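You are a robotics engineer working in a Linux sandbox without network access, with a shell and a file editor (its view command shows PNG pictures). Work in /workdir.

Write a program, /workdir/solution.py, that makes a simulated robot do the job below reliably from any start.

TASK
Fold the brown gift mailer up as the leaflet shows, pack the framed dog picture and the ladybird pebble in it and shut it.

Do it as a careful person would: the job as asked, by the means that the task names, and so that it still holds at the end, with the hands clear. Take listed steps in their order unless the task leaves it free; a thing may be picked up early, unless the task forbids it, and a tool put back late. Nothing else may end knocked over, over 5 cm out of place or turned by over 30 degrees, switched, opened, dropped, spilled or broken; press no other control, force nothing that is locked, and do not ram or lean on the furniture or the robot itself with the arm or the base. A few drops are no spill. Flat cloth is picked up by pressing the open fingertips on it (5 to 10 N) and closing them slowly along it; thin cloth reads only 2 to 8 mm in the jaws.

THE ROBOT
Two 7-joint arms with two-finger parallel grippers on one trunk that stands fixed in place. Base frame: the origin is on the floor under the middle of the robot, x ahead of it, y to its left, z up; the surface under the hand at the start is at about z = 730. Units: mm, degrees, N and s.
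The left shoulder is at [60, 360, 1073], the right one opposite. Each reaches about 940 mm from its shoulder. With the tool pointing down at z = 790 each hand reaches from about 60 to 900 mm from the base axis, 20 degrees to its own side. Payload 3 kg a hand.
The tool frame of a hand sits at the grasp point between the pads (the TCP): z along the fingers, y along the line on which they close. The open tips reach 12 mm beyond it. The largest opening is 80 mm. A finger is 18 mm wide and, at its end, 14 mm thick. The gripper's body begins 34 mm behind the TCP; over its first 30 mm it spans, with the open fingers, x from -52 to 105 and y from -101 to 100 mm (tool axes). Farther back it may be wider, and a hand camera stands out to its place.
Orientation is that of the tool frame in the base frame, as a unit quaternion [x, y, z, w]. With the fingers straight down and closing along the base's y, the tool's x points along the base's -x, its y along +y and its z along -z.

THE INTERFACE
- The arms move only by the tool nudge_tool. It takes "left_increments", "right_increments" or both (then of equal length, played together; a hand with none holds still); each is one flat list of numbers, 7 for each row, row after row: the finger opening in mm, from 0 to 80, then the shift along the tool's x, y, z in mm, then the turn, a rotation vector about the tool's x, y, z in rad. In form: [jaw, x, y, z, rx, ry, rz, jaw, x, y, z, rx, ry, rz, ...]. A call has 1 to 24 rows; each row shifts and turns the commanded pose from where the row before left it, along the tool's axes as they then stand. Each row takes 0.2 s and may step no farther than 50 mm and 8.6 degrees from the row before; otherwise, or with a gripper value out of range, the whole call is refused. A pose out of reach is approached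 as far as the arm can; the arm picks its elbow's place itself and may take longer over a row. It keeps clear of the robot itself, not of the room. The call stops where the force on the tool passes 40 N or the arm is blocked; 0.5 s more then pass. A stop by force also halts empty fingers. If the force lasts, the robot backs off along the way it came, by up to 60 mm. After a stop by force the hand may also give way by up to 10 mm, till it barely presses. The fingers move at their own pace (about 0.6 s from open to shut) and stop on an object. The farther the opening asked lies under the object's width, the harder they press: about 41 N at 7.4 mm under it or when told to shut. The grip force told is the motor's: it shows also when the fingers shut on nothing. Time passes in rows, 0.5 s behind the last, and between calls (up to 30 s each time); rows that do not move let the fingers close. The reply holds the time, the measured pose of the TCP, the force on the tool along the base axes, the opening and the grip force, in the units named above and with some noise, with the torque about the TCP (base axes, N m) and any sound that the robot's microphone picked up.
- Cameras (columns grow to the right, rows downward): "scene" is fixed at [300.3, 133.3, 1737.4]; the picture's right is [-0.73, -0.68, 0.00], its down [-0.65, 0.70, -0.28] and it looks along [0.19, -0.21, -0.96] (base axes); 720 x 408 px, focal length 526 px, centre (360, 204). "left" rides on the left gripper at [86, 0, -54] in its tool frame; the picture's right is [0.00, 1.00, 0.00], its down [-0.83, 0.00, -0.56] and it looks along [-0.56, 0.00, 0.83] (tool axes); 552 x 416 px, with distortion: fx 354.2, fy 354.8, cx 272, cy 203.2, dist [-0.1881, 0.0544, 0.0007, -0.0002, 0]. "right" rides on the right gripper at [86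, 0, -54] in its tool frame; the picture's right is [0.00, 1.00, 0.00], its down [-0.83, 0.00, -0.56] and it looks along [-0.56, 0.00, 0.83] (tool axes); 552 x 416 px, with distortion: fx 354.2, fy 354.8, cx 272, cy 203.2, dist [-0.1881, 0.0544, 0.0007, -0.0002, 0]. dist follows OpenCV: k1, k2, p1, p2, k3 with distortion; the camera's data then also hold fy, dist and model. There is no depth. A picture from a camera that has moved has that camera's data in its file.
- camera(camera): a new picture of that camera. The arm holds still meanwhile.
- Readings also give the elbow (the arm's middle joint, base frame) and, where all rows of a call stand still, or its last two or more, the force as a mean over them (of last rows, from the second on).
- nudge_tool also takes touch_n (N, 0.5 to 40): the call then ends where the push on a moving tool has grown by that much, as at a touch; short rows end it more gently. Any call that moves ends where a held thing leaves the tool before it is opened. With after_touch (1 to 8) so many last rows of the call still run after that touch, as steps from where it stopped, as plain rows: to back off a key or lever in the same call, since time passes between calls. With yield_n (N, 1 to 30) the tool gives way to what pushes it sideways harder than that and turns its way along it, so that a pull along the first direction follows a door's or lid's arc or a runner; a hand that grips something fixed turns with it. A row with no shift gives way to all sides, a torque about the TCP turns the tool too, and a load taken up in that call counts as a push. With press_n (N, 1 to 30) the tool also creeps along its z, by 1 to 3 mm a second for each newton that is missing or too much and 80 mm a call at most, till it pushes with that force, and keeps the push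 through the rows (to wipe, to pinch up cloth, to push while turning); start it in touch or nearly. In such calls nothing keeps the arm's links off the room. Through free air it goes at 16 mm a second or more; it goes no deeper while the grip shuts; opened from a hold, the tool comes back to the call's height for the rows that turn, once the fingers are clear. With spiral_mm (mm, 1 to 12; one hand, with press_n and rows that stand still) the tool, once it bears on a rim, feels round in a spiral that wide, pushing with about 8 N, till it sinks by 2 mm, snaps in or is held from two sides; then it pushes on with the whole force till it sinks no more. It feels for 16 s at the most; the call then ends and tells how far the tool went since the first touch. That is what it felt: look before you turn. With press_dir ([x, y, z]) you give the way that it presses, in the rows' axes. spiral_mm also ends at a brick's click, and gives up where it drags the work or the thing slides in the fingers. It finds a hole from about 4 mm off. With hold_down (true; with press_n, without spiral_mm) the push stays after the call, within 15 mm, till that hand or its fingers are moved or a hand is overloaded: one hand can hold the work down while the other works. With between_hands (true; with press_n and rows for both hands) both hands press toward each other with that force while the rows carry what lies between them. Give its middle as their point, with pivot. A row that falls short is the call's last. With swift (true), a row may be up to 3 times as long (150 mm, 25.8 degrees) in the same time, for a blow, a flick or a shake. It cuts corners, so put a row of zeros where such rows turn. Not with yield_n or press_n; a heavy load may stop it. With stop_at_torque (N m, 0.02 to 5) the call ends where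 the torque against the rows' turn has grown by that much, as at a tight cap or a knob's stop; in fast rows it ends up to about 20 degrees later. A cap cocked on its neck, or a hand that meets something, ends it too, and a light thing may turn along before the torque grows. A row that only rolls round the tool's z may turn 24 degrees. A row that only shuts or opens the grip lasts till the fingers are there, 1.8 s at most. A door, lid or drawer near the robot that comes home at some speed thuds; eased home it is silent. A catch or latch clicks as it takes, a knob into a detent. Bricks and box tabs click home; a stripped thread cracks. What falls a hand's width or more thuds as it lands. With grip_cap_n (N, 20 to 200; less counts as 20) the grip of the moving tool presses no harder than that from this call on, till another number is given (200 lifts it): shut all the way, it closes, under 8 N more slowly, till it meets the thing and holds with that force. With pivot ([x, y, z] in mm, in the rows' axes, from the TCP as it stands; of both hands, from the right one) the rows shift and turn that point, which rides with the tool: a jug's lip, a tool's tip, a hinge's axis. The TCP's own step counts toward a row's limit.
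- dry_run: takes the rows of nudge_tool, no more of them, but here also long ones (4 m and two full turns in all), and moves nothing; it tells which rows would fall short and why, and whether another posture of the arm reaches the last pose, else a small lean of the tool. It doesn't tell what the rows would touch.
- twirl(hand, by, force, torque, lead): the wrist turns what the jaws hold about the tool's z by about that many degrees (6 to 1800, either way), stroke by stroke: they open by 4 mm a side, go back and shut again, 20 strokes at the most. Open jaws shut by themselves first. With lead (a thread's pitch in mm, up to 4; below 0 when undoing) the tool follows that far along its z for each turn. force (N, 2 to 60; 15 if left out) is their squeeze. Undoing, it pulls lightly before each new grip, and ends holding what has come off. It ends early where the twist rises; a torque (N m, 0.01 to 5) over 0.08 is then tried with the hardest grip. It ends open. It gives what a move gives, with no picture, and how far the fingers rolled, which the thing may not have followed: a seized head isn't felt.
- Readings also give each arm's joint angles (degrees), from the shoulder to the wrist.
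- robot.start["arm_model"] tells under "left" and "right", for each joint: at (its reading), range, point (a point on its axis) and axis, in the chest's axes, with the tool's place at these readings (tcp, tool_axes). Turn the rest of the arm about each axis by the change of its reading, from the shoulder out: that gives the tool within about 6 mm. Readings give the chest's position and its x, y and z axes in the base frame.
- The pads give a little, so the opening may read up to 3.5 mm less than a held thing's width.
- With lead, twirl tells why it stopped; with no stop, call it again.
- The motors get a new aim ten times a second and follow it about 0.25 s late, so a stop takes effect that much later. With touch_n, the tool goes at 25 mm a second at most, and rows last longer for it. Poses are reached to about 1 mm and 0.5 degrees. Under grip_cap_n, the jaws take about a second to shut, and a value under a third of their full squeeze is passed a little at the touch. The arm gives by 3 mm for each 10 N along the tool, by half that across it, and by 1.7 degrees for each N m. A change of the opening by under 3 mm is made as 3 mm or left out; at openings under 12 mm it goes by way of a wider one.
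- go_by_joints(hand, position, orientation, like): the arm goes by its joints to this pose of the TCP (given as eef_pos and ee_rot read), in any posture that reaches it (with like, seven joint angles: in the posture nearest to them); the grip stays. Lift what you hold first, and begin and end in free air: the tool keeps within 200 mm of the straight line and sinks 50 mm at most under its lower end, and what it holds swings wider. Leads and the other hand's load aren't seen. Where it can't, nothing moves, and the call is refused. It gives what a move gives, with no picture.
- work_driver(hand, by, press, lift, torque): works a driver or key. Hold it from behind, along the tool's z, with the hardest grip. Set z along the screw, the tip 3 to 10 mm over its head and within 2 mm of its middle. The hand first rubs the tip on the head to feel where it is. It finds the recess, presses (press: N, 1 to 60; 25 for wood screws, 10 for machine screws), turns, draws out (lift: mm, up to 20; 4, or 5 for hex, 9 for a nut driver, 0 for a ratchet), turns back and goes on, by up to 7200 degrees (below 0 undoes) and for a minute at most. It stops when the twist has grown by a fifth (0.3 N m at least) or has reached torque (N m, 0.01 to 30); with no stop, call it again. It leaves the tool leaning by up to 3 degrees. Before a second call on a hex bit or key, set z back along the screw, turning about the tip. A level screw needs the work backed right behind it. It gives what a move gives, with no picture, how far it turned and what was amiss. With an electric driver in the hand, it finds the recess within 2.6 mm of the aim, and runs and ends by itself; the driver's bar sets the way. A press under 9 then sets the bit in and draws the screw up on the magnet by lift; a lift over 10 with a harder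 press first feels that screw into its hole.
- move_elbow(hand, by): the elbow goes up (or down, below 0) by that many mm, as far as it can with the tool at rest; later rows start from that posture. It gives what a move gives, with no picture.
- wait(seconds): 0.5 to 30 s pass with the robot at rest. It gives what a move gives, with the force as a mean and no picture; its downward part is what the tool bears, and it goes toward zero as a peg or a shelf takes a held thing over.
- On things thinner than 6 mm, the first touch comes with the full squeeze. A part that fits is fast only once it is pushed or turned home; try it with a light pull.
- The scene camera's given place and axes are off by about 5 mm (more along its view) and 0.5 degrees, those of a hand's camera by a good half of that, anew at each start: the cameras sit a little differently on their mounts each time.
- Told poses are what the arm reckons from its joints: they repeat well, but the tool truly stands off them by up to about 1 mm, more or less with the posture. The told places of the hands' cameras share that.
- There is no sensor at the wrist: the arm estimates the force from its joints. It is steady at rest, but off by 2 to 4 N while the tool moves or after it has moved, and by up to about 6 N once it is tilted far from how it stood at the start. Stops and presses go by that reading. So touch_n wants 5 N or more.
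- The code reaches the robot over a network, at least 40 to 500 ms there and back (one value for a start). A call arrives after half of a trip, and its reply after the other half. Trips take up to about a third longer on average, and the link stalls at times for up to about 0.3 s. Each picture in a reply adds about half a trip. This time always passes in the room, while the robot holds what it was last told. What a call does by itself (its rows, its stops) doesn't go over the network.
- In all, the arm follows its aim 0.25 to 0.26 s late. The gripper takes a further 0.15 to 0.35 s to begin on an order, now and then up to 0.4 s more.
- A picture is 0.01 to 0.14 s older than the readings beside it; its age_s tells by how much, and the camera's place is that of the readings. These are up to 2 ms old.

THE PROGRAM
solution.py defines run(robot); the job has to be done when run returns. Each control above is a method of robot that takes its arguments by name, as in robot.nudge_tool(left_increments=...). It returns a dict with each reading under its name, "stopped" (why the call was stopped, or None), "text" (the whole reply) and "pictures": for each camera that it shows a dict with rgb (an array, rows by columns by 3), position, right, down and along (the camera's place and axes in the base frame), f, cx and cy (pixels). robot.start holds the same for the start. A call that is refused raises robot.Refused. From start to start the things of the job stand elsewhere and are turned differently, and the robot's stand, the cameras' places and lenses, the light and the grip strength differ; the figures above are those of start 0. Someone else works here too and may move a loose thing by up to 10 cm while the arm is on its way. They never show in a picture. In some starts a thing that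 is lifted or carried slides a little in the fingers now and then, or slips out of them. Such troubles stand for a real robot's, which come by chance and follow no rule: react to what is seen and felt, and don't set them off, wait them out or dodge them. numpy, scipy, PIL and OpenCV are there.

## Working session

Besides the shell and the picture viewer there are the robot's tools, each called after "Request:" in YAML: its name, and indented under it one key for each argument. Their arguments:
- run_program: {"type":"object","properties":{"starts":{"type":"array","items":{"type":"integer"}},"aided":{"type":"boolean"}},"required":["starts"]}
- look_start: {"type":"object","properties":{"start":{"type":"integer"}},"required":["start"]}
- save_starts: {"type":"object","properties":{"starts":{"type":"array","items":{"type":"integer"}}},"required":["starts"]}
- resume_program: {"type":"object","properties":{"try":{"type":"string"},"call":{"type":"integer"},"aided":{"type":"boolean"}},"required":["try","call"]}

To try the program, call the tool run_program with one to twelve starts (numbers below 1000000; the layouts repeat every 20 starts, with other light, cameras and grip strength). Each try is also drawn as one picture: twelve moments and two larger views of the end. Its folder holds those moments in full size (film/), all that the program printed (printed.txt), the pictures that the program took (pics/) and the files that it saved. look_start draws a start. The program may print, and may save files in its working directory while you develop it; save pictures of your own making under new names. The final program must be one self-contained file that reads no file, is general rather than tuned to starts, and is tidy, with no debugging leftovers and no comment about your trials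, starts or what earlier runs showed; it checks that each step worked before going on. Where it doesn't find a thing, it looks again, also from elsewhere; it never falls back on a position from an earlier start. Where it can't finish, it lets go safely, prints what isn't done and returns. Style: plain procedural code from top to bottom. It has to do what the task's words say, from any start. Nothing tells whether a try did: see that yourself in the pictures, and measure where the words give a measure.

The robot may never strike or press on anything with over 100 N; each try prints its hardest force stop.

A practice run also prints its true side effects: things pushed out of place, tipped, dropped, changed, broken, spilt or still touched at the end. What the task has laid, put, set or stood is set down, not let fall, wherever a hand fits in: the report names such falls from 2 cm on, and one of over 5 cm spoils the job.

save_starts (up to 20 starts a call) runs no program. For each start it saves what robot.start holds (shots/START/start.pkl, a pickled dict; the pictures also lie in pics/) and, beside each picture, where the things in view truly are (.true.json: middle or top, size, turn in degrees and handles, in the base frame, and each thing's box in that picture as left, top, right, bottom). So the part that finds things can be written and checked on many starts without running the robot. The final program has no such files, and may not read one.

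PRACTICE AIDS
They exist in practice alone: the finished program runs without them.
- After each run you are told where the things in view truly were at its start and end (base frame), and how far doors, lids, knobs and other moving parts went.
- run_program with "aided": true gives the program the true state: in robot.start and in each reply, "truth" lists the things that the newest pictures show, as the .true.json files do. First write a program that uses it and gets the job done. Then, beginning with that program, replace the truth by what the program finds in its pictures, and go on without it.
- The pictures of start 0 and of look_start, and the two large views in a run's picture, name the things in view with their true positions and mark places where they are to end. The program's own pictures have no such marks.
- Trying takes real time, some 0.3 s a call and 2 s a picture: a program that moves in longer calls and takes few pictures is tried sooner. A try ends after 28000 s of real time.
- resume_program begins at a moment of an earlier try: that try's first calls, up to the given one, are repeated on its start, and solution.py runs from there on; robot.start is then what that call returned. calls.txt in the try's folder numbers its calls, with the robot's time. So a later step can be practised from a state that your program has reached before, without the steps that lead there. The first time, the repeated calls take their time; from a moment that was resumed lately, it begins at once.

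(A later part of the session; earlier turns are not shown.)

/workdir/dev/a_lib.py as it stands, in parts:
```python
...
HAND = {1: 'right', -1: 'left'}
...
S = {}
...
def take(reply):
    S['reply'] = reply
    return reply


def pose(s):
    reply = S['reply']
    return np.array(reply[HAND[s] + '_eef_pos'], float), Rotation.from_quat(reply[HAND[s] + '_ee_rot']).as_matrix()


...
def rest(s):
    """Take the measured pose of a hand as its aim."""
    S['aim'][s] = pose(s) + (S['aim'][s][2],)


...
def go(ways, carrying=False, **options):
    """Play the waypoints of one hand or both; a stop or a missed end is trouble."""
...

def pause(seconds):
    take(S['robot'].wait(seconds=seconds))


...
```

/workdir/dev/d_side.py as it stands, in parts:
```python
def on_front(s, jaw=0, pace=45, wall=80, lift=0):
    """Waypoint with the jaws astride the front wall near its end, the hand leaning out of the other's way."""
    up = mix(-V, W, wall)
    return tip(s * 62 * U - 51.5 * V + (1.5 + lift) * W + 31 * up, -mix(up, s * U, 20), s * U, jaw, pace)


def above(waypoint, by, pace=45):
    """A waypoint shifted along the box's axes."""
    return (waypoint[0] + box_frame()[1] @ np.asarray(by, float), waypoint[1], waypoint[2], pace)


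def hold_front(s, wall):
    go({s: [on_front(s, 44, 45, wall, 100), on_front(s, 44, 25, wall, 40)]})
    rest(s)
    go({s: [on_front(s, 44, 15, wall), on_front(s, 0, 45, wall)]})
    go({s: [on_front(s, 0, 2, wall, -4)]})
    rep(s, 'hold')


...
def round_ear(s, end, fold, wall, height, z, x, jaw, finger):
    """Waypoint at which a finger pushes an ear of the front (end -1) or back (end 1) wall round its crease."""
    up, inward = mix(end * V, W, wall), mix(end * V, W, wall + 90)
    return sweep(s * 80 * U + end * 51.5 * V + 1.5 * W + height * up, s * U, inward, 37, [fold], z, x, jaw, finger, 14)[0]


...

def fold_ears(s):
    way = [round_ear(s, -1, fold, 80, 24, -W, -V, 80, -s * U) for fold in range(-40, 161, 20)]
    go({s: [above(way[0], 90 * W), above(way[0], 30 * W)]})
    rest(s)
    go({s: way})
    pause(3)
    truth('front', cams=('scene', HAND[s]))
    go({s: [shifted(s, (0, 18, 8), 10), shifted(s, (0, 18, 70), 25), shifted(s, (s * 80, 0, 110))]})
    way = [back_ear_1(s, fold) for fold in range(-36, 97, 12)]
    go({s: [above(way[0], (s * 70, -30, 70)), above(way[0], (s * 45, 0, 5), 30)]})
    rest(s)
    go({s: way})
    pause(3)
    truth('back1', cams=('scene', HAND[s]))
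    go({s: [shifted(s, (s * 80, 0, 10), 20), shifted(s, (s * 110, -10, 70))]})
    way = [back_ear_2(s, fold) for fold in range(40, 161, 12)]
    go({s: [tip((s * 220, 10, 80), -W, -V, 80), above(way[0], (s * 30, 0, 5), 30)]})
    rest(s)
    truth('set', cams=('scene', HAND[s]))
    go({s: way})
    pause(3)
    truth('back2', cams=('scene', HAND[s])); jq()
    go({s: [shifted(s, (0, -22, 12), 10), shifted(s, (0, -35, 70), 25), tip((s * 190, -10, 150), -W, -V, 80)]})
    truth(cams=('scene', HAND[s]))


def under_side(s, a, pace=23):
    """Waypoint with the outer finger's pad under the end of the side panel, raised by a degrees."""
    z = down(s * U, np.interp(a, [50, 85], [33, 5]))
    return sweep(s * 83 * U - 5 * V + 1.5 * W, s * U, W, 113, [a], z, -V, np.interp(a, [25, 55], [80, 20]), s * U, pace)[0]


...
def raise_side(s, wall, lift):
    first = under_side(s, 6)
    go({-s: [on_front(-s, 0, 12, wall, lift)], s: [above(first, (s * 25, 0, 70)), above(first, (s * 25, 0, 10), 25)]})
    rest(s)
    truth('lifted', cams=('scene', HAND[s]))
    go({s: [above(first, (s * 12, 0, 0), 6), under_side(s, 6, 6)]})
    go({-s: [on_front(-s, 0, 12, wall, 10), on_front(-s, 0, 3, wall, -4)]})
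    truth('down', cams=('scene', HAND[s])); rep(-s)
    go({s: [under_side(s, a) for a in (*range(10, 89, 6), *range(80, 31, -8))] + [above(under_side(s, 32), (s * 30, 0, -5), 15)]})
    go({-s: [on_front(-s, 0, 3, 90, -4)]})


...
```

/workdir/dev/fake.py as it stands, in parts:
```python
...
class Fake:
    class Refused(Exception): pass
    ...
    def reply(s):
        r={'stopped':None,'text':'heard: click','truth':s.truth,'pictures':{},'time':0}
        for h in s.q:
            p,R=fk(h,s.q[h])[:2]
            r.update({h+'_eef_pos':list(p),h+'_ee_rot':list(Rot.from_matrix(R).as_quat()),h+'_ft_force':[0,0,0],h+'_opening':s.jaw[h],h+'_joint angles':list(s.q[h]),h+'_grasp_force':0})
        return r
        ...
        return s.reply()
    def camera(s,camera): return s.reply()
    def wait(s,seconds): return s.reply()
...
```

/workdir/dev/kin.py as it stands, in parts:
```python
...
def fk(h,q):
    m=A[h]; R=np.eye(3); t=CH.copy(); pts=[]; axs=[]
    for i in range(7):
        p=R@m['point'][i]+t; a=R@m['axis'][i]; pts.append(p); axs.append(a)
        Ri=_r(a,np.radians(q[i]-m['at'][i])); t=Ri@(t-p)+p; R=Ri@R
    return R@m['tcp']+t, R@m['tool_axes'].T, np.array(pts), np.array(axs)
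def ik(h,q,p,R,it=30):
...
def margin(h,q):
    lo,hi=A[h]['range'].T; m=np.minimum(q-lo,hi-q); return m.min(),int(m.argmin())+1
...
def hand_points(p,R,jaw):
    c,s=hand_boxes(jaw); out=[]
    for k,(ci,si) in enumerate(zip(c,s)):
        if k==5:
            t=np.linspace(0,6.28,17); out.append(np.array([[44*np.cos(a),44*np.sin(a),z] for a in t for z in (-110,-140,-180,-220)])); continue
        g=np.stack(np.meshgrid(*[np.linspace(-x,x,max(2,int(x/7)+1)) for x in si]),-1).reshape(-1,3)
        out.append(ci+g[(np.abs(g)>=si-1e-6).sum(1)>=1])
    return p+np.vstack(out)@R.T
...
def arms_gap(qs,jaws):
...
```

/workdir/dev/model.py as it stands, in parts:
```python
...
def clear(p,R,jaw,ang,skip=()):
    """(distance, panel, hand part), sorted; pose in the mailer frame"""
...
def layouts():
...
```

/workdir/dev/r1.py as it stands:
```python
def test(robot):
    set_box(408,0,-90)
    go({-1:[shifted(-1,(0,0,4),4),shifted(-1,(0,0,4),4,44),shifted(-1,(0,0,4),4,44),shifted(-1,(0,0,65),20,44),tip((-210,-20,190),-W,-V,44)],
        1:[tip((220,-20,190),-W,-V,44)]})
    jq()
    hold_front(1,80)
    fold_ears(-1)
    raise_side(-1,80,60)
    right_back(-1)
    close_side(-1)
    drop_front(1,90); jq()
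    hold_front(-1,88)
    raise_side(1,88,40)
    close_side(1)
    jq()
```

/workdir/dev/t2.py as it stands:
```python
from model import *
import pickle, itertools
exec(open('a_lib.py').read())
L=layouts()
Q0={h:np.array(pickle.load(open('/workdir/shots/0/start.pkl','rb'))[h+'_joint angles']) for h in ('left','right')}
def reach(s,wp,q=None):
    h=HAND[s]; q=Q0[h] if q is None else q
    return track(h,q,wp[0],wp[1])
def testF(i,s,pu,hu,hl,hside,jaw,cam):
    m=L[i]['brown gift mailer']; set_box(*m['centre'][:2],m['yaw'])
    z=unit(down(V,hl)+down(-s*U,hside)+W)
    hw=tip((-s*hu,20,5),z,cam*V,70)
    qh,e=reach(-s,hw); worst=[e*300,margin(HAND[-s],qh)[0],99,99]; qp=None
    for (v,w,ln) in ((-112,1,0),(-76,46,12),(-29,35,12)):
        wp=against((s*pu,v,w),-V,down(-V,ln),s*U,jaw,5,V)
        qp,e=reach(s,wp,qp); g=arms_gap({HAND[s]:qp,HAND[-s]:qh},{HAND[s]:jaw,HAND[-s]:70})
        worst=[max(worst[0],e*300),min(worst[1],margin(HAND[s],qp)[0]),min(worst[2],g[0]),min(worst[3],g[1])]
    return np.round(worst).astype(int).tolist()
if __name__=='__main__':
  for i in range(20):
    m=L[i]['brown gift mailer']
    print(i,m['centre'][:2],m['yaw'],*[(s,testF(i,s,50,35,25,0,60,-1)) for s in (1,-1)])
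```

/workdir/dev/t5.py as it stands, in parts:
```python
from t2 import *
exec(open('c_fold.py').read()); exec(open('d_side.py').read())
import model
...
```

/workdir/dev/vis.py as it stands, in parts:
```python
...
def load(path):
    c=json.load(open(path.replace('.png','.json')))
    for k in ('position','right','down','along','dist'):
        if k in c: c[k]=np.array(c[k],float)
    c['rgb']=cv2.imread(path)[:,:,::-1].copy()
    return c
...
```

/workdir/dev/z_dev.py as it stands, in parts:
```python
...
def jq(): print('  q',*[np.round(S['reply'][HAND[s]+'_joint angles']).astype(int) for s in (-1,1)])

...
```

```bash
cd /workdir/dev; cat kin.py
```

```text
"""Offline arm kinematics, hand and mailer geometry."""
import numpy as np, pickle
from scipy.spatial.transform import Rotation as Rot
AM=pickle.load(open('/workdir/shots/0/start.pkl','rb'))['arm_model']
CH=np.array([0,0,1073.2])
A={h:{k:np.array(v,float) for k,v in AM[h].items()} for h in AM}
def _r(a,t):
    K=np.array([[0,-a[2],a[1]],[a[2],0,-a[0]],[-a[1],a[0],0]]); return np.eye(3)+np.sin(t)*K+(1-np.cos(t))*K@K
for h in A: A[h]['axis']/=np.linalg.norm(A[h]['axis'],axis=1)[:,None]
def fk(h,q):
    m=A[h]; R=np.eye(3); t=CH.copy(); pts=[]; axs=[]
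    for i in range(7):
        p=R@m['point'][i]+t; a=R@m['axis'][i]; pts.append(p); axs.append(a)
        Ri=_r(a,np.radians(q[i]-m['at'][i])); t=Ri@(t-p)+p; R=Ri@R
    return R@m['tcp']+t, R@m['tool_axes'].T, np.array(pts), np.array(axs)
def ik(h,q,p,R,it=30):
    q=np.array(q,float); lo,hi=A[h]['range'].T
    for k in range(it):
        pc,Rc,pts,axs=fk(h,q)
        e=np.r_[(p-pc)/300,Rot.from_matrix(R@Rc.T).as_rotvec()]
        if np.linalg.norm(e)<2e-4: break
        J=np.vstack([np.cross(axs,pc-pts).T/300,axs.T])
        w=np.ones(7)
        for _ in range(3):
            Jw=J*w; dq=w*(Jw.T@np.linalg.solve(Jw@Jw.T+1e-4*np.eye(6),e))
            qn=q+np.degrees(dq); bad=((qn<lo)|(qn>hi))&(w>0)
            if not bad.any(): break
            w[bad]=0
        s=min(1,0.3/max(1e-9,np.abs(dq).max()))
        q=np.clip(q+np.degrees(dq)*s,lo,hi)
    return q,np.linalg.norm(e)
def margin(h,q):
    lo,hi=A[h]['range'].T; m=np.minimum(q-lo,hi-q); return m.min(),int(m.argmin())+1
def seg(a,b,n): return a+(b-a)*np.linspace(0,1,n)[:,None]
def arm_spheres(h,q):
    p,R,pts,axs=fk(h,q)
    z=R[:,2]; y5=axs[5]*(1 if h=='right' else -1)
    n=np.cross(axs[4],axs[5]); wr=pts[4]+axs[4]*((pts[5]-pts[4])@axs[4]); f=axs[4]*np.sign((wr-pts[3])@axs[4])
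    P=[seg(pts[0],pts[3],6),seg(pts[3]-60*axs[3],pts[3]+60*axs[3],3),seg(wr-330*f,wr-200*f,4),seg(wr-190*f+30*y5,wr-110*f+80*y5,3),seg(wr-110*f+80*y5,wr-50*f+85*y5,3),
       seg(wr-10*y5,wr+80*y5,4),seg(wr,p-207*z,3),seg(p-255*z,p-130*z,4)]
    r=[70,62,58,42,36,52,48,46]
    return np.vstack(P),np.concatenate([[x]*len(y) for x,y in zip(r,P)])
def hand_boxes(jaw):
    j=jaw/2
    B=[((0,0,-52),(23,102,17)),((0,0,-88),(28,101,22)),((-41,0,-63),(11,18,19)),((92,0,-66),(17,15,17)),((57,0,-84),(30,6,12)),((0,0,-180),(43,43,75))]
    for s in (1,-1):
        B+=[((0,s*(j+7),3),(9,7,9)),((0,s*(j+12),-11),(10,8,5)),((0,s*(j+17),-25),(10.5,9.5,10))]
    return np.array([b[0] for b in B],float),np.array([b[1] for b in B],float)
NAMES=['body','body','block','camera','rod','wrist','tip+','fing+','fing+','tip-','fing-','fing-']
def hand_dist(P,p,R,jaw):
    c,s=hand_boxes(jaw); Q=(P-p)@R
    d=np.abs(Q[:,None,:]-c)-s
    D=np.linalg.norm(np.maximum(d,0),axis=2)+np.minimum(d.max(2),0)
    k=5; rr=np.hypot(Q[:,0],Q[:,1])-44; zz=np.abs(Q[:,2]+180)-75
    D[:,k]=np.hypot(np.maximum(rr,0),np.maximum(zz,0))+np.minimum(np.maximum(rr,zz),0)
    return D
def hand_points(p,R,jaw):
    c,s=hand_boxes(jaw); out=[]
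    for k,(ci,si) in enumerate(zip(c,s)):
        if k==5:
            t=np.linspace(0,6.28,17); out.append(np.array([[44*np.cos(a),44*np.sin(a),z] for a in t for z in (-110,-140,-180,-220)])); continue
        g=np.stack(np.meshgrid(*[np.linspace(-x,x,max(2,int(x/7)+1)) for x in si]),-1).reshape(-1,3)
        out.append(ci+g[(np.abs(g)>=si-1e-6).sum(1)>=1])
    return p+np.vstack(out)@R.T
PARTS=['']
def arms_gap(qs,jaws):
    F={h:fk(h,qs[h]) for h in qs}; SP={h:arm_spheres(h,qs[h]) for h in qs}
    a,b=SP['left'],SP['right']
    g=(np.linalg.norm(a[0][:,None]-b[0],axis=2)-a[1][:,None]-b[1]).min()
    for h,o in (('left','right'),('right','left')):
        g=min(g,25+(hand_dist(SP[o][0],F[h][0],F[h][1],jaws[h]).min(1)-SP[o][1]).min())
    D1=hand_dist(hand_points(F['left'][0],F['left'][1],jaws['left']),F['right'][0],F['right'][1],jaws['right']).min(0)
    D2=hand_dist(hand_points(F['right'][0],F['right'][1],jaws['right']),F['left'][0],F['left'][1],jaws['left']).min(0)
    global PARTS; PARTS[0]='L'+NAMES[D2.argmin()]+'-R'+NAMES[D1.argmin()]
    return g,min(D1.min(),D2.min())
def track(h,q,p,R):
    p0,R0=fk(h,q)[:2]; rv=Rot.from_matrix(R0.T@R).as_rotvec()
    n=int(max(np.linalg.norm(p-p0)/45,np.linalg.norm(rv)/0.14))+1
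    for i in range(1,n+1): q,e=ik(h,q,p0+(p-p0)*i/n,R0@Rot.from_rotvec(rv*i/n).as_matrix())
    return q,e
```

```bash
cd /workdir/dev; python3 -c "
import model,json
L=model.layouts()
E={240:(2,5,8,9,18,19),290:(0,1,3,7,11,12,13,15,17),340:(4,10,16),395:(6,14)}
for i,l in enumerate(L):
    e=[k for k,v in E.items() if i in v][0]
    f=lambda n:(lambda t:'(%4d,%4d,%4d)'%(t['centre'][0],t['centre'][1],t['yaw']) if t else '-')(l.get(n))
    print('%2d'%i,e,'mailer',f('brown gift mailer'),'pic',f('framed dog picture'),'peb',f('ladybird pebble'),'leaf',f('mailer leaflet'))
print([k for k in L[0] if not k.startswith('brown')]); print(L[0]['framed dog picture'],L[0]['ladybird pebble'],L[0]['mailer leaflet'])
"; cat vis.py; cat t4.py | head -40
```

```text
 0 290 mailer ( 470, -55,-109) pic ( 528,-292,-144) peb ( 545, 339, -91) leaf -
 1 290 mailer ( 444,  26,-148) pic ( 576,-360,  15) peb ( 552, 291, -72) leaf -
 2 240 mailer ( 400, 138, -90) pic ( 509,-187, 154) peb ( 506, 359, -99) leaf -
 3 290 mailer ( 472,  77, -75) pic ( 546,-309,-174) peb ( 553, 293,-107) leaf -
 4 340 mailer ( 530,  83,-101) pic ( 569,-217,-160) peb ( 595, 335,-106) leaf -
 5 240 mailer ( 438,  61,-102) pic ( 524,-303, -18) peb ( 514, 340, -74) leaf -
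 6 395 mailer ( 524, -48, -79) pic ( 671,-284,-162) peb ( 665, 275, -77) leaf -
 7 290 mailer ( 434,  53,-102) pic ( 537,-298, 140) peb ( 581, 294,-101) leaf -
 8 240 mailer ( 432,  39, -32) pic ( 472,-279,-119) peb ( 493, 337, -86) leaf -
 9 240 mailer ( 376,  27,-112) pic ( 491,-339, -28) peb ( 512, 239,-124) leaf -
10 340 mailer ( 505,  12,-129) pic ( 591,-318,-105) peb ( 586, 278, -99) leaf -
11 290 mailer ( 494, 174,-142) pic ( 586,-260,  95) peb ( 549, 356, -92) leaf ( 840,  61, -89)
12 290 mailer ( 448, -43, 136) pic ( 543,-303, -65) peb ( 524, 272, -81) leaf -
13 290 mailer ( 452, -41, -94) pic ( 523,-290,-141) peb ( 536, 242, -96) leaf ( 871,   3, -89)
14 395 mailer ( 595,   4,-120) pic ( 660,-270,  35) peb ( 685, 271, -73) leaf -
15 290 mailer ( 446, 128, -88) pic ( 557,-169,-133) peb ( 576, 378, -99) leaf -
16 340 mailer ( 462,   6, -97) pic ( 628,-216, -30) peb ( 614, 368, -98) leaf ( 885,  92, -97)
17 290 mailer ( 491, 106,-144) pic ( 530,-228,  -3) peb ( 577, 328,-101) leaf ( 846,   4, -85)
18 240 mailer ( 408,  -5, -72) pic ( 477,-253,-109) peb ( 483, 345, -89) leaf ( 786,  56, -87)
19 240 mailer ( 431, 110, -65) pic ( 512,-249,  72) peb ( 489, 352,-119) leaf ( 797,  16, -99)
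['framed dog picture', 'ladybird pebble', 'yellow painted t-shirt']
import numpy as np, cv2, json
def load(path):
    c=json.load(open(path.replace('.png','.json')))
    for k in ('position','right','down','along','dist'):
        if k in c: c[k]=np.array(c[k],float)
    c['rgb']=cv2.imread(path)[:,:,::-1].copy()
    return c
def project(c,P):
    d=np.asarray(P,float)-c['position']
    z=d@c['along']; z=np.where(z>1,z,np.nan); x=d@c['right']/z; y=d@c['down']/z
    if 'dist' in c:
        k1,k2,p1,p2,k3=c['dist']; r2=x*x+y*y; g=1+k1*r2+k2*r2*r2+k3*r2**3
        x,y=x*g+2*p1*x*y+p2*(r2+2*x*x), y*g+p1*(r2+2*y*y)+2*p2*x*y
    return np.stack([c['cx']+c['f']*x,c['cy']+c.get('fy',c['f'])*y],-1)
def rect(c,org,yaw,u0,u1,v0,v1,s,z):
    a=np.radians(yaw); U,V=np.meshgrid(np.arange(u0,u1,1/s),np.arange(v1,v0,-1/s))
    P=np.stack([org[0]+U*np.cos(a)-V*np.sin(a),org[1]+U*np.sin(a)+V*np.cos(a),U*0+z],-1)
    q=np.nan_to_num(project(c,P),nan=-9).astype(np.float32)
    return cv2.remap(c['rgb'],q[...,0],q[...,1],cv2.INTER_CUBIC)
from t2 import *
def testB(x,y,yaw,hu,hv,lf,ls,hj,pu=42,s=1):
    set_box(x,y,yaw)
    z=unit(down(-V,lf)+down(-s*U,ls)+W)
    qh,e=reach(-s,tip((-s*hu,hv,3),z,-V,hj)); worst=[e*300,margin(HAND[-s],qh)[0],99,99,99]; qp=None
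    for a,ln in ((0,2),(30,12),(60,12)):
        wp=against((s*pu,51.5+209*np.cos(np.radians(a)),209*np.sin(np.radians(a))),V,down(V,ln),s*U,80,5,V)
        qp,e=reach(s,wp,qp); g=arms_gap({HAND[s]:qp,HAND[-s]:qh},{HAND[s]:80,HAND[-s]:hj})
        worst=[max(worst[0],e*300),min(worst[1],margin(HAND[-s],qh)[0]),min(worst[2],margin(HAND[s],qp)[0]),min(worst[3],g[0]),min(worst[4],g[1])]
    return np.round(worst).astype(int).tolist()
for x in (380,480):
  for yaw in (-90,-105,-115,-125):
    print(x,yaw,[testB(x,0,yaw,*p) for p in ((30,-8,0,0,70),(10,-8,0,15,0),(45,-8,10,0,70))])Traceback (most recent call last):
  File "<string>", line 9, in <module>
    print([k for k in L[0] if not k.startswith('brown')]); print(L[0]['framed dog picture'],L[0]['ladybird pebble'],L[0]['mailer leaflet'])
                                                                                                                    ~~~~^^^^^^^^^^^^^^^^^^
KeyError: 'mailer leaflet'
```

```bash
cd /workdir/dev; python3 - <<'EOF'
s=open('a_lib.py').read()
s=s.replace('''def pause(seconds):''','''def ready(s, waypoint, posture):
    """Go by the joints to a waypoint in free air, so that the arm starts a step from a known posture."""
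    p, R = waypoint[:2]
    try:
        take(S['robot'].go_by_joints(hand=HAND[s], position=p.tolist(), orientation=Rotation.from_matrix(R).as_quat().tolist(),
                                     like=list(POSTURE[posture])))
        rest(s)
    except S['robot'].Refused:
        pass
    if np.linalg.norm(pose(s)[0] - p) > 10:
        go({s: [waypoint]})


def pause(seconds):''')
s=s.replace('''S = {}
''','''S = {}

# Joint angles from which each kind of step stays clear of the joints' ends and of the other arm.
POSTURE = {
    'side': (20, 0, 10, 155, 0, 25, 30),
    'wall': (20, 15, 10, 155, -30, -10, -25),
}
''',1)
open('a_lib.py','w').write(s)
s=open('fake.py').read()
s=s.replace('''    def camera(s,camera)''','''    def go_by_joints(s,hand,position,orientation,like):
        s.n+=1; h=hand; p=np.array(position); R=Rot.from_quat(orientation).as_matrix()
        q,e=ik(h,np.array(like,float),p,R,100); q0=s.q[h].copy(); p0=fk(h,q0)[0]; bad={}
        if e>0.003: print('call',s.n,'joints refused',file=sys.stderr); raise s.Refused()
        dev=0; gap=(999,999); low=999; pan=(999,)
        for t in np.linspace(0,1,12):
            s.q[h]=q0+(q-q0)*t; pp,RR=fk(h,s.q[h])[:2]; dev=max(dev,np.linalg.norm(pp-p0-(p-p0)*t))
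            gap=np.minimum(gap,arms_gap(s.q,s.jaw)); low=min(low,hand_points(pp,RR,s.jaw[h])[:,2].min()-730)
            if s.G.get('ANG') is not None:
                o,M=s.G['box_frame'](); pan=min(pan,model.clear(M.T@(pp-o),M.T@RR,s.jaw[h],s.G['ANG'])[0])
        s.cmd[h]=(p,R)
        if os.environ.get('V') or gap[0]<50 or gap[1]<25 or low<40 or pan[0]<25: print('call',s.n,'joints',h,q.round().astype(int),'swing',round(np.abs(q-q0).max()),'dev',round(dev),'gap',np.round(gap),'low',round(low),pan,file=sys.stderr)
        return s.reply()
    def camera(s,camera)''')
open('fake.py','w').write(s)
s=open('d_side.py').read()
s=s.replace('''    go({s: [on_front(s, 44, 45, wall, 100), on_front(s, 44, 25, wall, 40)]})
''','''    ready(s, above(on_front(s, 44, 45, wall, 110), (s * 40, -30, 0)), 'wall')
    print('  t', S['reply']['time']); jq()
    go({s: [on_front(s, 44, 25, wall, 40)]})
''')
s=s.replace('''def fold_ears(s):
    way = [round_ear(s, -1, fold, 80, 24, -W, -V, 80, -s * U) for fold in range(-40, 161, 20)]
''','''def fold_ears(s):
    way = [round_ear(s, -1, fold, 80, 24, -W, -V, 80, -s * U) for fold in range(-40, 161, 20)]
    ready(s, above(way[0], 130 * W), 'side')
    print('  t', S['reply']['time']); jq()
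''')
s=s.replace('''    first = under_side(s, 6)
''','''    first = under_side(s, 6)
    ready(s, above(first, (s * 25, 0, 110)), 'side')
''')
open('d_side.py','w').write(s)
EOF
sed -i "s/^    jq()$/    jq(); print('  t',S['reply']['time'])/" r1.py
./mk.sh a_lib.py c_fold.py d_side.py z_dev.py r1.py;  V=1 Q="47 25 -6 157 -20 -21 -30 40 10 -12 142 -20 20 40" python3 fake.py 13 408 0 -90
```

```text
  q [-25 -29  55 160  35  43  -1] [ 35 -20 -14 163  -8  37  29]
  q [-25 -29  55 160  35  43  -1] [ -18    3   43  153 -120  -14   55]
  q [ 27 -16  15 167   9  28  33] [ -17   37   43  142 -130   10   53]
  q [ 56  26 -22 147 -15  -3  53] [ -17   37   43  142 -130   10   53]
TROUBLE a hand fell short ['test:482', 'drop_front:324']
calls 31 {'left': array([ 42.,  -9., -16., 160.,  -5.,  28.,  30.]), 'right': array([  96.,   22.,  -91.,  155., -109.,  -29.,  118.])}call 2 joints right [ -18    3   43  153 -120  -14   55] swing 112 dev 90 gap [184. 171.] low 133 (999,)
call 6 joints left [ 27 -16  15 167   9  28  33] swing 52 dev 15 gap [140. 110.] low 151 (999,)
call 16 joints left [ 21  -6  -1 159  68  33 -41] swing 81 dev 7 gap [187. 149.] low 114 (999,)
call 26 ['run:460', 'test:481', 'close_side:424'] {'hands': (2, 17, 'Lbody-Rblock')}
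call 27 ['run:460', 'test:481', 'close_side:426'] {'hands': (3, 1, 'Lbody-Rblock')}
call 29 ['run:460', 'test:481', 'close_side:430'] {'hands': (10, 5, 'Lbody-Rblock')}
call 31 ['run:460', 'test:482', 'drop_front:324'] {'right ik': (-100, 20, ''), 'right joint': (1, 13, 7)}
```

```bash
cd /workdir/dev; cat >> kin.py <<'EOF'
def nullvec(h,q):
    pc,Rc,pts,axs=fk(h,q); J=np.vstack([np.cross(axs,pc-pts).T/300,axs.T]); return np.linalg.svd(J)[2][-1]
def family(h,q,p,R,step=6):
    """postures along the self-motion through q"""
    out=[q]
    for sg in (1,-1):
        c=q.copy(); n0=sg*nullvec(h,q); part=[]
        for _ in range(70):
            n=nullvec(h,c); n*=np.sign(n@n0); n0=n
            c2,e=ik(h,c+step*n,p,R)
            if e>1e-3 or margin(h,c2)[0]<0.5 or np.linalg.norm(c2-c)<1: break
            c=c2; part.append(c)
        out=out+part if sg==1 else part[::-1]+out
    return out
def nearest(h,like,p,R):
    like=np.array(like,float); best=None; rng=np.random.default_rng(0)
    for k in range(6):
        q,e=ik(h,like+(k>0)*rng.normal(0,25,7),p,R,80)
        if e>1e-3: continue
        for _ in range(40):
            n=nullvec(h,q); t=np.clip((like-q)@n,-8,8)
            if abs(t)<0.3: break
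            q2,e2=ik(h,q+t*n,p,R)
            if e2>1e-3: break
            q=q2
        if best is None or np.linalg.norm(q-like)<np.linalg.norm(best-like): best=q
        if k>=1 and np.linalg.norm(best-like)<50: break
    return (best,0) if best is not None else (like,1)
EOF
sed -i 's/q,e=ik(h,np.array(like,float),p,R,100)/q,e=nearest(h,like,p,R)/' fake.py
cat > fam.py <<'EOF'
"""python3 fam.py 'expr of s' x  -> self-motion families at a waypoint"""
import sys, numpy as np
from kin import *
G={}; exec(open('/workdir/solution.py').read(),G)
for x in sys.argv[2:]:
    G['set_box'](float(x),0,-90); G['s']=1
    p,R=eval(sys.argv[1],G)[:2]; rng=np.random.default_rng(1); F=[]
    for k in range(30):
        q,e=ik('right',np.array([10,10,10,140,0,30,0.])+rng.normal(0,1,7)*[30,20,30,10,60,30,80],p,R,80)
        if e<1e-3 and margin('right',q)[0]>1 and not any(np.linalg.norm(np.array(f)-q,axis=1).min()<10 for f in F): F.append(family('right',q,p,R))
    for f in F:
        f=[q for q in f if abs(q[0])<100]
        print('x',x)
        for q in f[::max(1,len(f)//7)]: print('  ',q.round().astype(int),'margin %d j%d'%margin('right',q),'elbow',fk('right',q)[2][3].round())
EOF
python3 fam.py 'above(on_front(s,44,45,80,110),(s*40,-30,0))' 365 420; python3 fam.py 'on_front(s,44,45,80,0)' 365 420
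```

```text
x 365
   [-49 -19  77 166 -86 -31  29] margin 1 j6 elbow [  64. -242. 1378.]
   [-31  -9  58 167 -88 -21  27] margin 7 j4 elbow [  90. -296. 1392.]
   [-11  -6  37 167 -89 -17  27] margin 6 j4 elbow [ 100. -317. 1394.]
   [ 10  -5  16 167 -90 -15  27] margin 6 j4 elbow [ 106. -329. 1395.]
   [ 31  -5  -6 167 -91 -13  27] margin 6 j4 elbow [ 111. -339. 1395.]
   [ 52  -5 -27 167 -93 -11  29] margin 7 j4 elbow [ 116. -348. 1395.]
   [  71   -6  -45  164 -103  -10   38] margin 9 j4 elbow [ 124. -354. 1393.]
   [  85   -5  -57  160 -118  -10   55] margin 13 j4 elbow [ 130. -351. 1392.]
   [  99   -5  -68  157 -133  -10   73] margin 17 j4 elbow [ 135. -348. 1391.]
x 365
   [  99  -15  -37  173   69   -8 -100] margin 1 j4 elbow [ 112. -370. 1396.]
   [  77  -11  -13  168   90   -2 -118] margin 5 j4 elbow [  82. -345. 1399.]
   [  52  -11   13  169   92    2 -117] margin 5 j4 elbow [  57. -334. 1399.]
   [  28  -14   38  169   93    8 -117] margin 5 j4 elbow [  26. -320. 1396.]
   [   5  -22   62  169   95   18 -115] margin 4 j4 elbow [ -31. -295. 1380.]
   [  -8  -43   78  170  100   38 -110] margin 3 j4 elbow [-127. -252. 1318.]
   [ -12  -67   86  172  106   61 -105] margin 2 j4 elbow [-206. -221. 1202.]
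   [-11 -92  93 173 114  84 -97] margin 0 j4 elbow [-234. -218. 1059.]
x 420
   [ 99 -12 -76 169 -52  -4 -17] margin 5 j4 elbow [ 146. -391. 1387.]
   [ 93 -12 -58 173  -7  -6 -51] margin 1 j4 elbow [ 131. -382. 1391.]
   [ 99 -13 -51 170  41  -5 -86] margin 3 j4 elbow [ 126. -368. 1393.]
   [  80   -8  -27  165   75    1 -113] margin 9 j4 elbow [ 102. -335. 1396.]
   [  39   -7   16  164   81    6 -117] margin 10 j4 elbow [  79. -316. 1396.]
   [  -2  -12   57  163   87   13 -120] margin 10 j4 elbow [  43. -290. 1392.]
   [ -26  -42   83  164   98   43 -118] margin 10 j4 elbow [ -88. -196. 1313.]
   [ -28  -85   90  166  111   81 -109] margin 8 j4 elbow [-178. -138. 1102.]
x 420
   [ 98  10 -76 156 -99 -24  35] margin 9 j6 elbow [ 129. -278. 1382.]
   [  79    5  -57  155 -105  -19   40] margin 13 j6 elbow [ 142. -303. 1384.]
   [  58    4  -36  154 -109  -18   44] margin 15 j6 elbow [ 147. -312. 1384.]
   [  37    3  -15  153 -113  -17   47] margin 16 j6 elbow [ 150. -318. 1384.]
   [  17    3    6  152 -117  -16   51] margin 17 j6 elbow [ 154. -322. 1384.]
   [  -3    4   27  151 -123  -15   58] margin 18 j6 elbow [ 159. -328. 1383.]
   [ -17    6   44  148 -136  -14   73] margin 19 j6 elbow [ 166. -333. 1381.]
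   [ -24    8   55  145 -154  -13   93] margin 10 j5 elbow [ 172. -337. 1379.]
x 420
   [ -98    8  152  165   74    1 -112] margin 9 j4 elbow [ 103. -337. 1396.]
   [-81  12 130 169  48  -4 -92] margin 4 j4 elbow [ 124. -364. 1393.]
   [-86  13 126 173  10  -6 -63] margin 1 j4 elbow [ 129. -378. 1392.]
   [-87  12 116 172 -28  -5 -36] margin 2 j4 elbow [ 136. -385. 1390.]
   [-77  13  99 167 -62  -3  -9] margin 6 j4 elbow [ 153. -398. 1384.]
   [-70  33  89 163 -88  16   8] margin 11 j4 elbow [ 196. -497. 1336.]
   [-73  67  86 164 -99  48   5] margin 10 j4 elbow [ 227. -615. 1190.]
x 365
   [  6  33  44 163  25 -32 -76] margin 0 j6 elbow [ 275. -281. 1306.]
   [ 10  31  38 164  19 -31 -69] margin 1 j6 elbow [ 264. -271. 1312.]
   [ 15  29  32 164  13 -31 -62] margin 2 j6 elbow [ 254. -262. 1316.]
   [ 20  27  26 165   6 -30 -56] margin 2 j6 elbow [ 245. -253. 1320.]
   [ 26  26  20 165   0 -30 -50] margin 2 j6 elbow [ 237. -244. 1322.]
   [ 31  26  13 165  -5 -30 -44] margin 2 j6 elbow [ 229. -235. 1323.]
   [ 37  25   6 164 -11 -31 -39] margin 2 j6 elbow [ 221. -227. 1324.]
   [ 43  25  -1 164 -17 -31 -33] margin 1 j6 elbow [ 213. -217. 1324.]
   [ 49  26  -8 164 -22 -32 -28] margin 1 j6 elbow [ 205. -208. 1323.]
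x 365
   [ -64   96   63  158 -130   68    8] margin 2 j2 elbow [ 263. -606. 1000.]
   [ -56   81   65  156 -126   55   17] margin 17 j4 elbow [ 301. -580. 1087.]
   [ -47   66   64  154 -124   42   27] margin 19 j4 elbow [ 320. -534. 1169.]
   [ -38   52   60  152 -125   30   38] margin 22 j4 elbow [ 320. -473. 1235.]
   [ -27   41   54  149 -129   19   51] margin 24 j4 elbow [ 308. -412. 1279.]
   [ -15   34   46  147 -136   12   65] margin 27 j4 elbow [ 291. -362. 1304.]
   [  -4   29   38  144 -146    8   81] margin 18 j5 elbow [ 274. -324. 1317.]
   [   6   27   31  142 -157    5   98] margin 7 j5 elbow [ 258. -295. 1324.]
x 365
   [  37   22   13  141  163    4 -206] margin 1 j5 elbow [ 200. -229. 1338.]
   [  43   21    9  142  157    5 -198] margin 6 j5 elbow [ 189. -221. 1339.]
   [  49   20    4  143  152    6 -190] margin 11 j5 elbow [ 177. -214. 1340.]
   [  56   20   -1  144  148    7 -183] margin 16 j5 elbow [ 165. -206. 1341.]
   [  63   20   -7  145  144    8 -177] margin 20 j5 elbow [ 152. -199. 1342.]
   [  71   20  -13  146  140   10 -172] margin 24 j5 elbow [ 139. -191. 1342.]
   [  78   21  -20  146  137   12 -166] margin 27 j5 elbow [ 124. -184. 1341.]
   [  86   22  -26  147  134   14 -161] margin 26 j4 elbow [ 109. -177. 1339.]
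   [  94   23  -33  148  132   16 -156] margin 25 j4 elbow [  92. -169. 1336.]
x 420
   [ -10   42   57  153   49  -31 -108] margin 1 j6 elbow [ 315. -333. 1276.]
   [ -3  36  49 156  36 -27 -93] margin 6 j6 elbow [ 293. -311. 1297.]
   [  3  32  40 158  21 -25 -78] margin 8 j6 elbow [ 276. -294. 1309.]
   [ 11  29  29 159   7 -24 -64] margin 9 j6 elbow [ 263. -280. 1316.]
   [ 19  27  18 159  -7 -24 -51] margin 9 j6 elbow [ 253. -265. 1319.]
   [ 29  26   6 158 -20 -25 -38] margin 8 j6 elbow [ 243. -249. 1320.]
   [ 39  27  -6 156 -33 -26 -25] margin 6 j6 elbow [ 232. -231. 1319.]
   [ 51  28 -19 154 -44 -29 -13] margin 4 j6 elbow [ 220. -208. 1314.]
x 420
   [ -63   97   66  152 -125   66    2] margin 1 j2 elbow [ 268. -601. 1000.]
   [ -56   81   66  150 -121   52   10] margin 17 j2 elbow [ 302. -579. 1087.]
   [ -47   66   64  148 -118   39   19] margin 26 j4 elbow [ 320. -534. 1167.]
   [ -38   53   58  146 -118   26   28] margin 28 j4 elbow [ 322. -475. 1231.]
   [ -26   42   50  143 -121   15   40] margin 30 j4 elbow [ 313. -416. 1272.]
   [ -14   36   40  140 -129    7   53] margin 33 j4 elbow [ 301. -367. 1294.]
   [  -4   32   33  137 -139    3   69] margin 24 j5 elbow [ 289. -331. 1304.]
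   [   4   30   28  135 -152    0   86] margin 12 j5 elbow [ 280. -306. 1309.]
x 420
   [  25   26   20  134  155    0 -205] margin 4 j7 elbow [ 236. -245. 1323.]
   [  31   25   16  136  145    1 -192] margin 17 j7 elbow [ 223. -234. 1327.]
   [  40   24   10  138  137    3 -180] margin 27 j5 elbow [ 206. -221. 1330.]
   [  50   23    1  140  130    6 -171] margin 33 j5 elbow [ 187. -208. 1333.]
   [  61   23   -9  141  126   10 -163] margin 32 j4 elbow [ 167. -194. 1333.]
   [  73   24  -20  143  123   13 -157] margin 31 j4 elbow [ 145. -180. 1332.]
   [  85   26  -31  144  120   17 -151] margin 30 j4 elbow [ 120. -164. 1327.]
   [  97   29  -42  145  119   23 -146] margin 28 j4 elbow [  91. -147. 1319.]
```

```bash
cd /workdir/dev; python3 -c "
import model,json
L=model.layouts()
print(L[0]['framed dog picture']); print(L[0]['ladybird pebble']); print(L[13]['mailer leaflet'])
for i,l in enumerate(L):
    print(i,[(k[:12],[round(c) for c in t['centre']],t['size']) for k,t in l.items() if not k.startswith(('brown','framed','lady','mailer'))])
print(json.load(open('/workdir/shots/0/pics/000_scene.true.json')).keys())
"; python3 -c "
from PIL import Image
W=Image.new('RGB',(1440,816))
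for i,s in enumerate((1,14,16,11)): W.paste(Image.open(f'/workdir/shots/{s}/pics/000_scene.png'),(720*(i%2),408*(i//2)))
W.save('/workdir/tmp/m.png')"
```

```text
{'name': 'framed dog picture', 'centre': [528.0, -292.0, 738.0], 'size': [78.0, 56.0, 16.0], 'yaw': -144.0, 'tilt': 0, 'foot_top_z': [730.0, 746.0], 'box': [144, -28, 240, 71]}
{'name': 'ladybird pebble', 'centre': [545.0, 339.0, 740.0], 'size': [52.0, 40.0, 20.0], 'yaw': -91.0, 'tilt': 0, 'foot_top_z': [730.0, 749.0]}
{'name': 'mailer leaflet', 'centre': [871.0, 3.0, 863.0], 'size': [420.0, 193.0, 265.0], 'yaw': -89.0, 'tilt': 0, 'foot_top_z': [730.0, 995.0], 'box': [317, 264, 563, 435]}Traceback (most recent call last):
  File "<string>", line 6, in <module>
    print(i,[(k[:12],[round(c) for c in t['centre']],t['size']) for k,t in l.items() if not k.startswith(('brown','framed','lady','mailer'))])
                                                     ~^^^^^^^^
KeyError: 'size'
```

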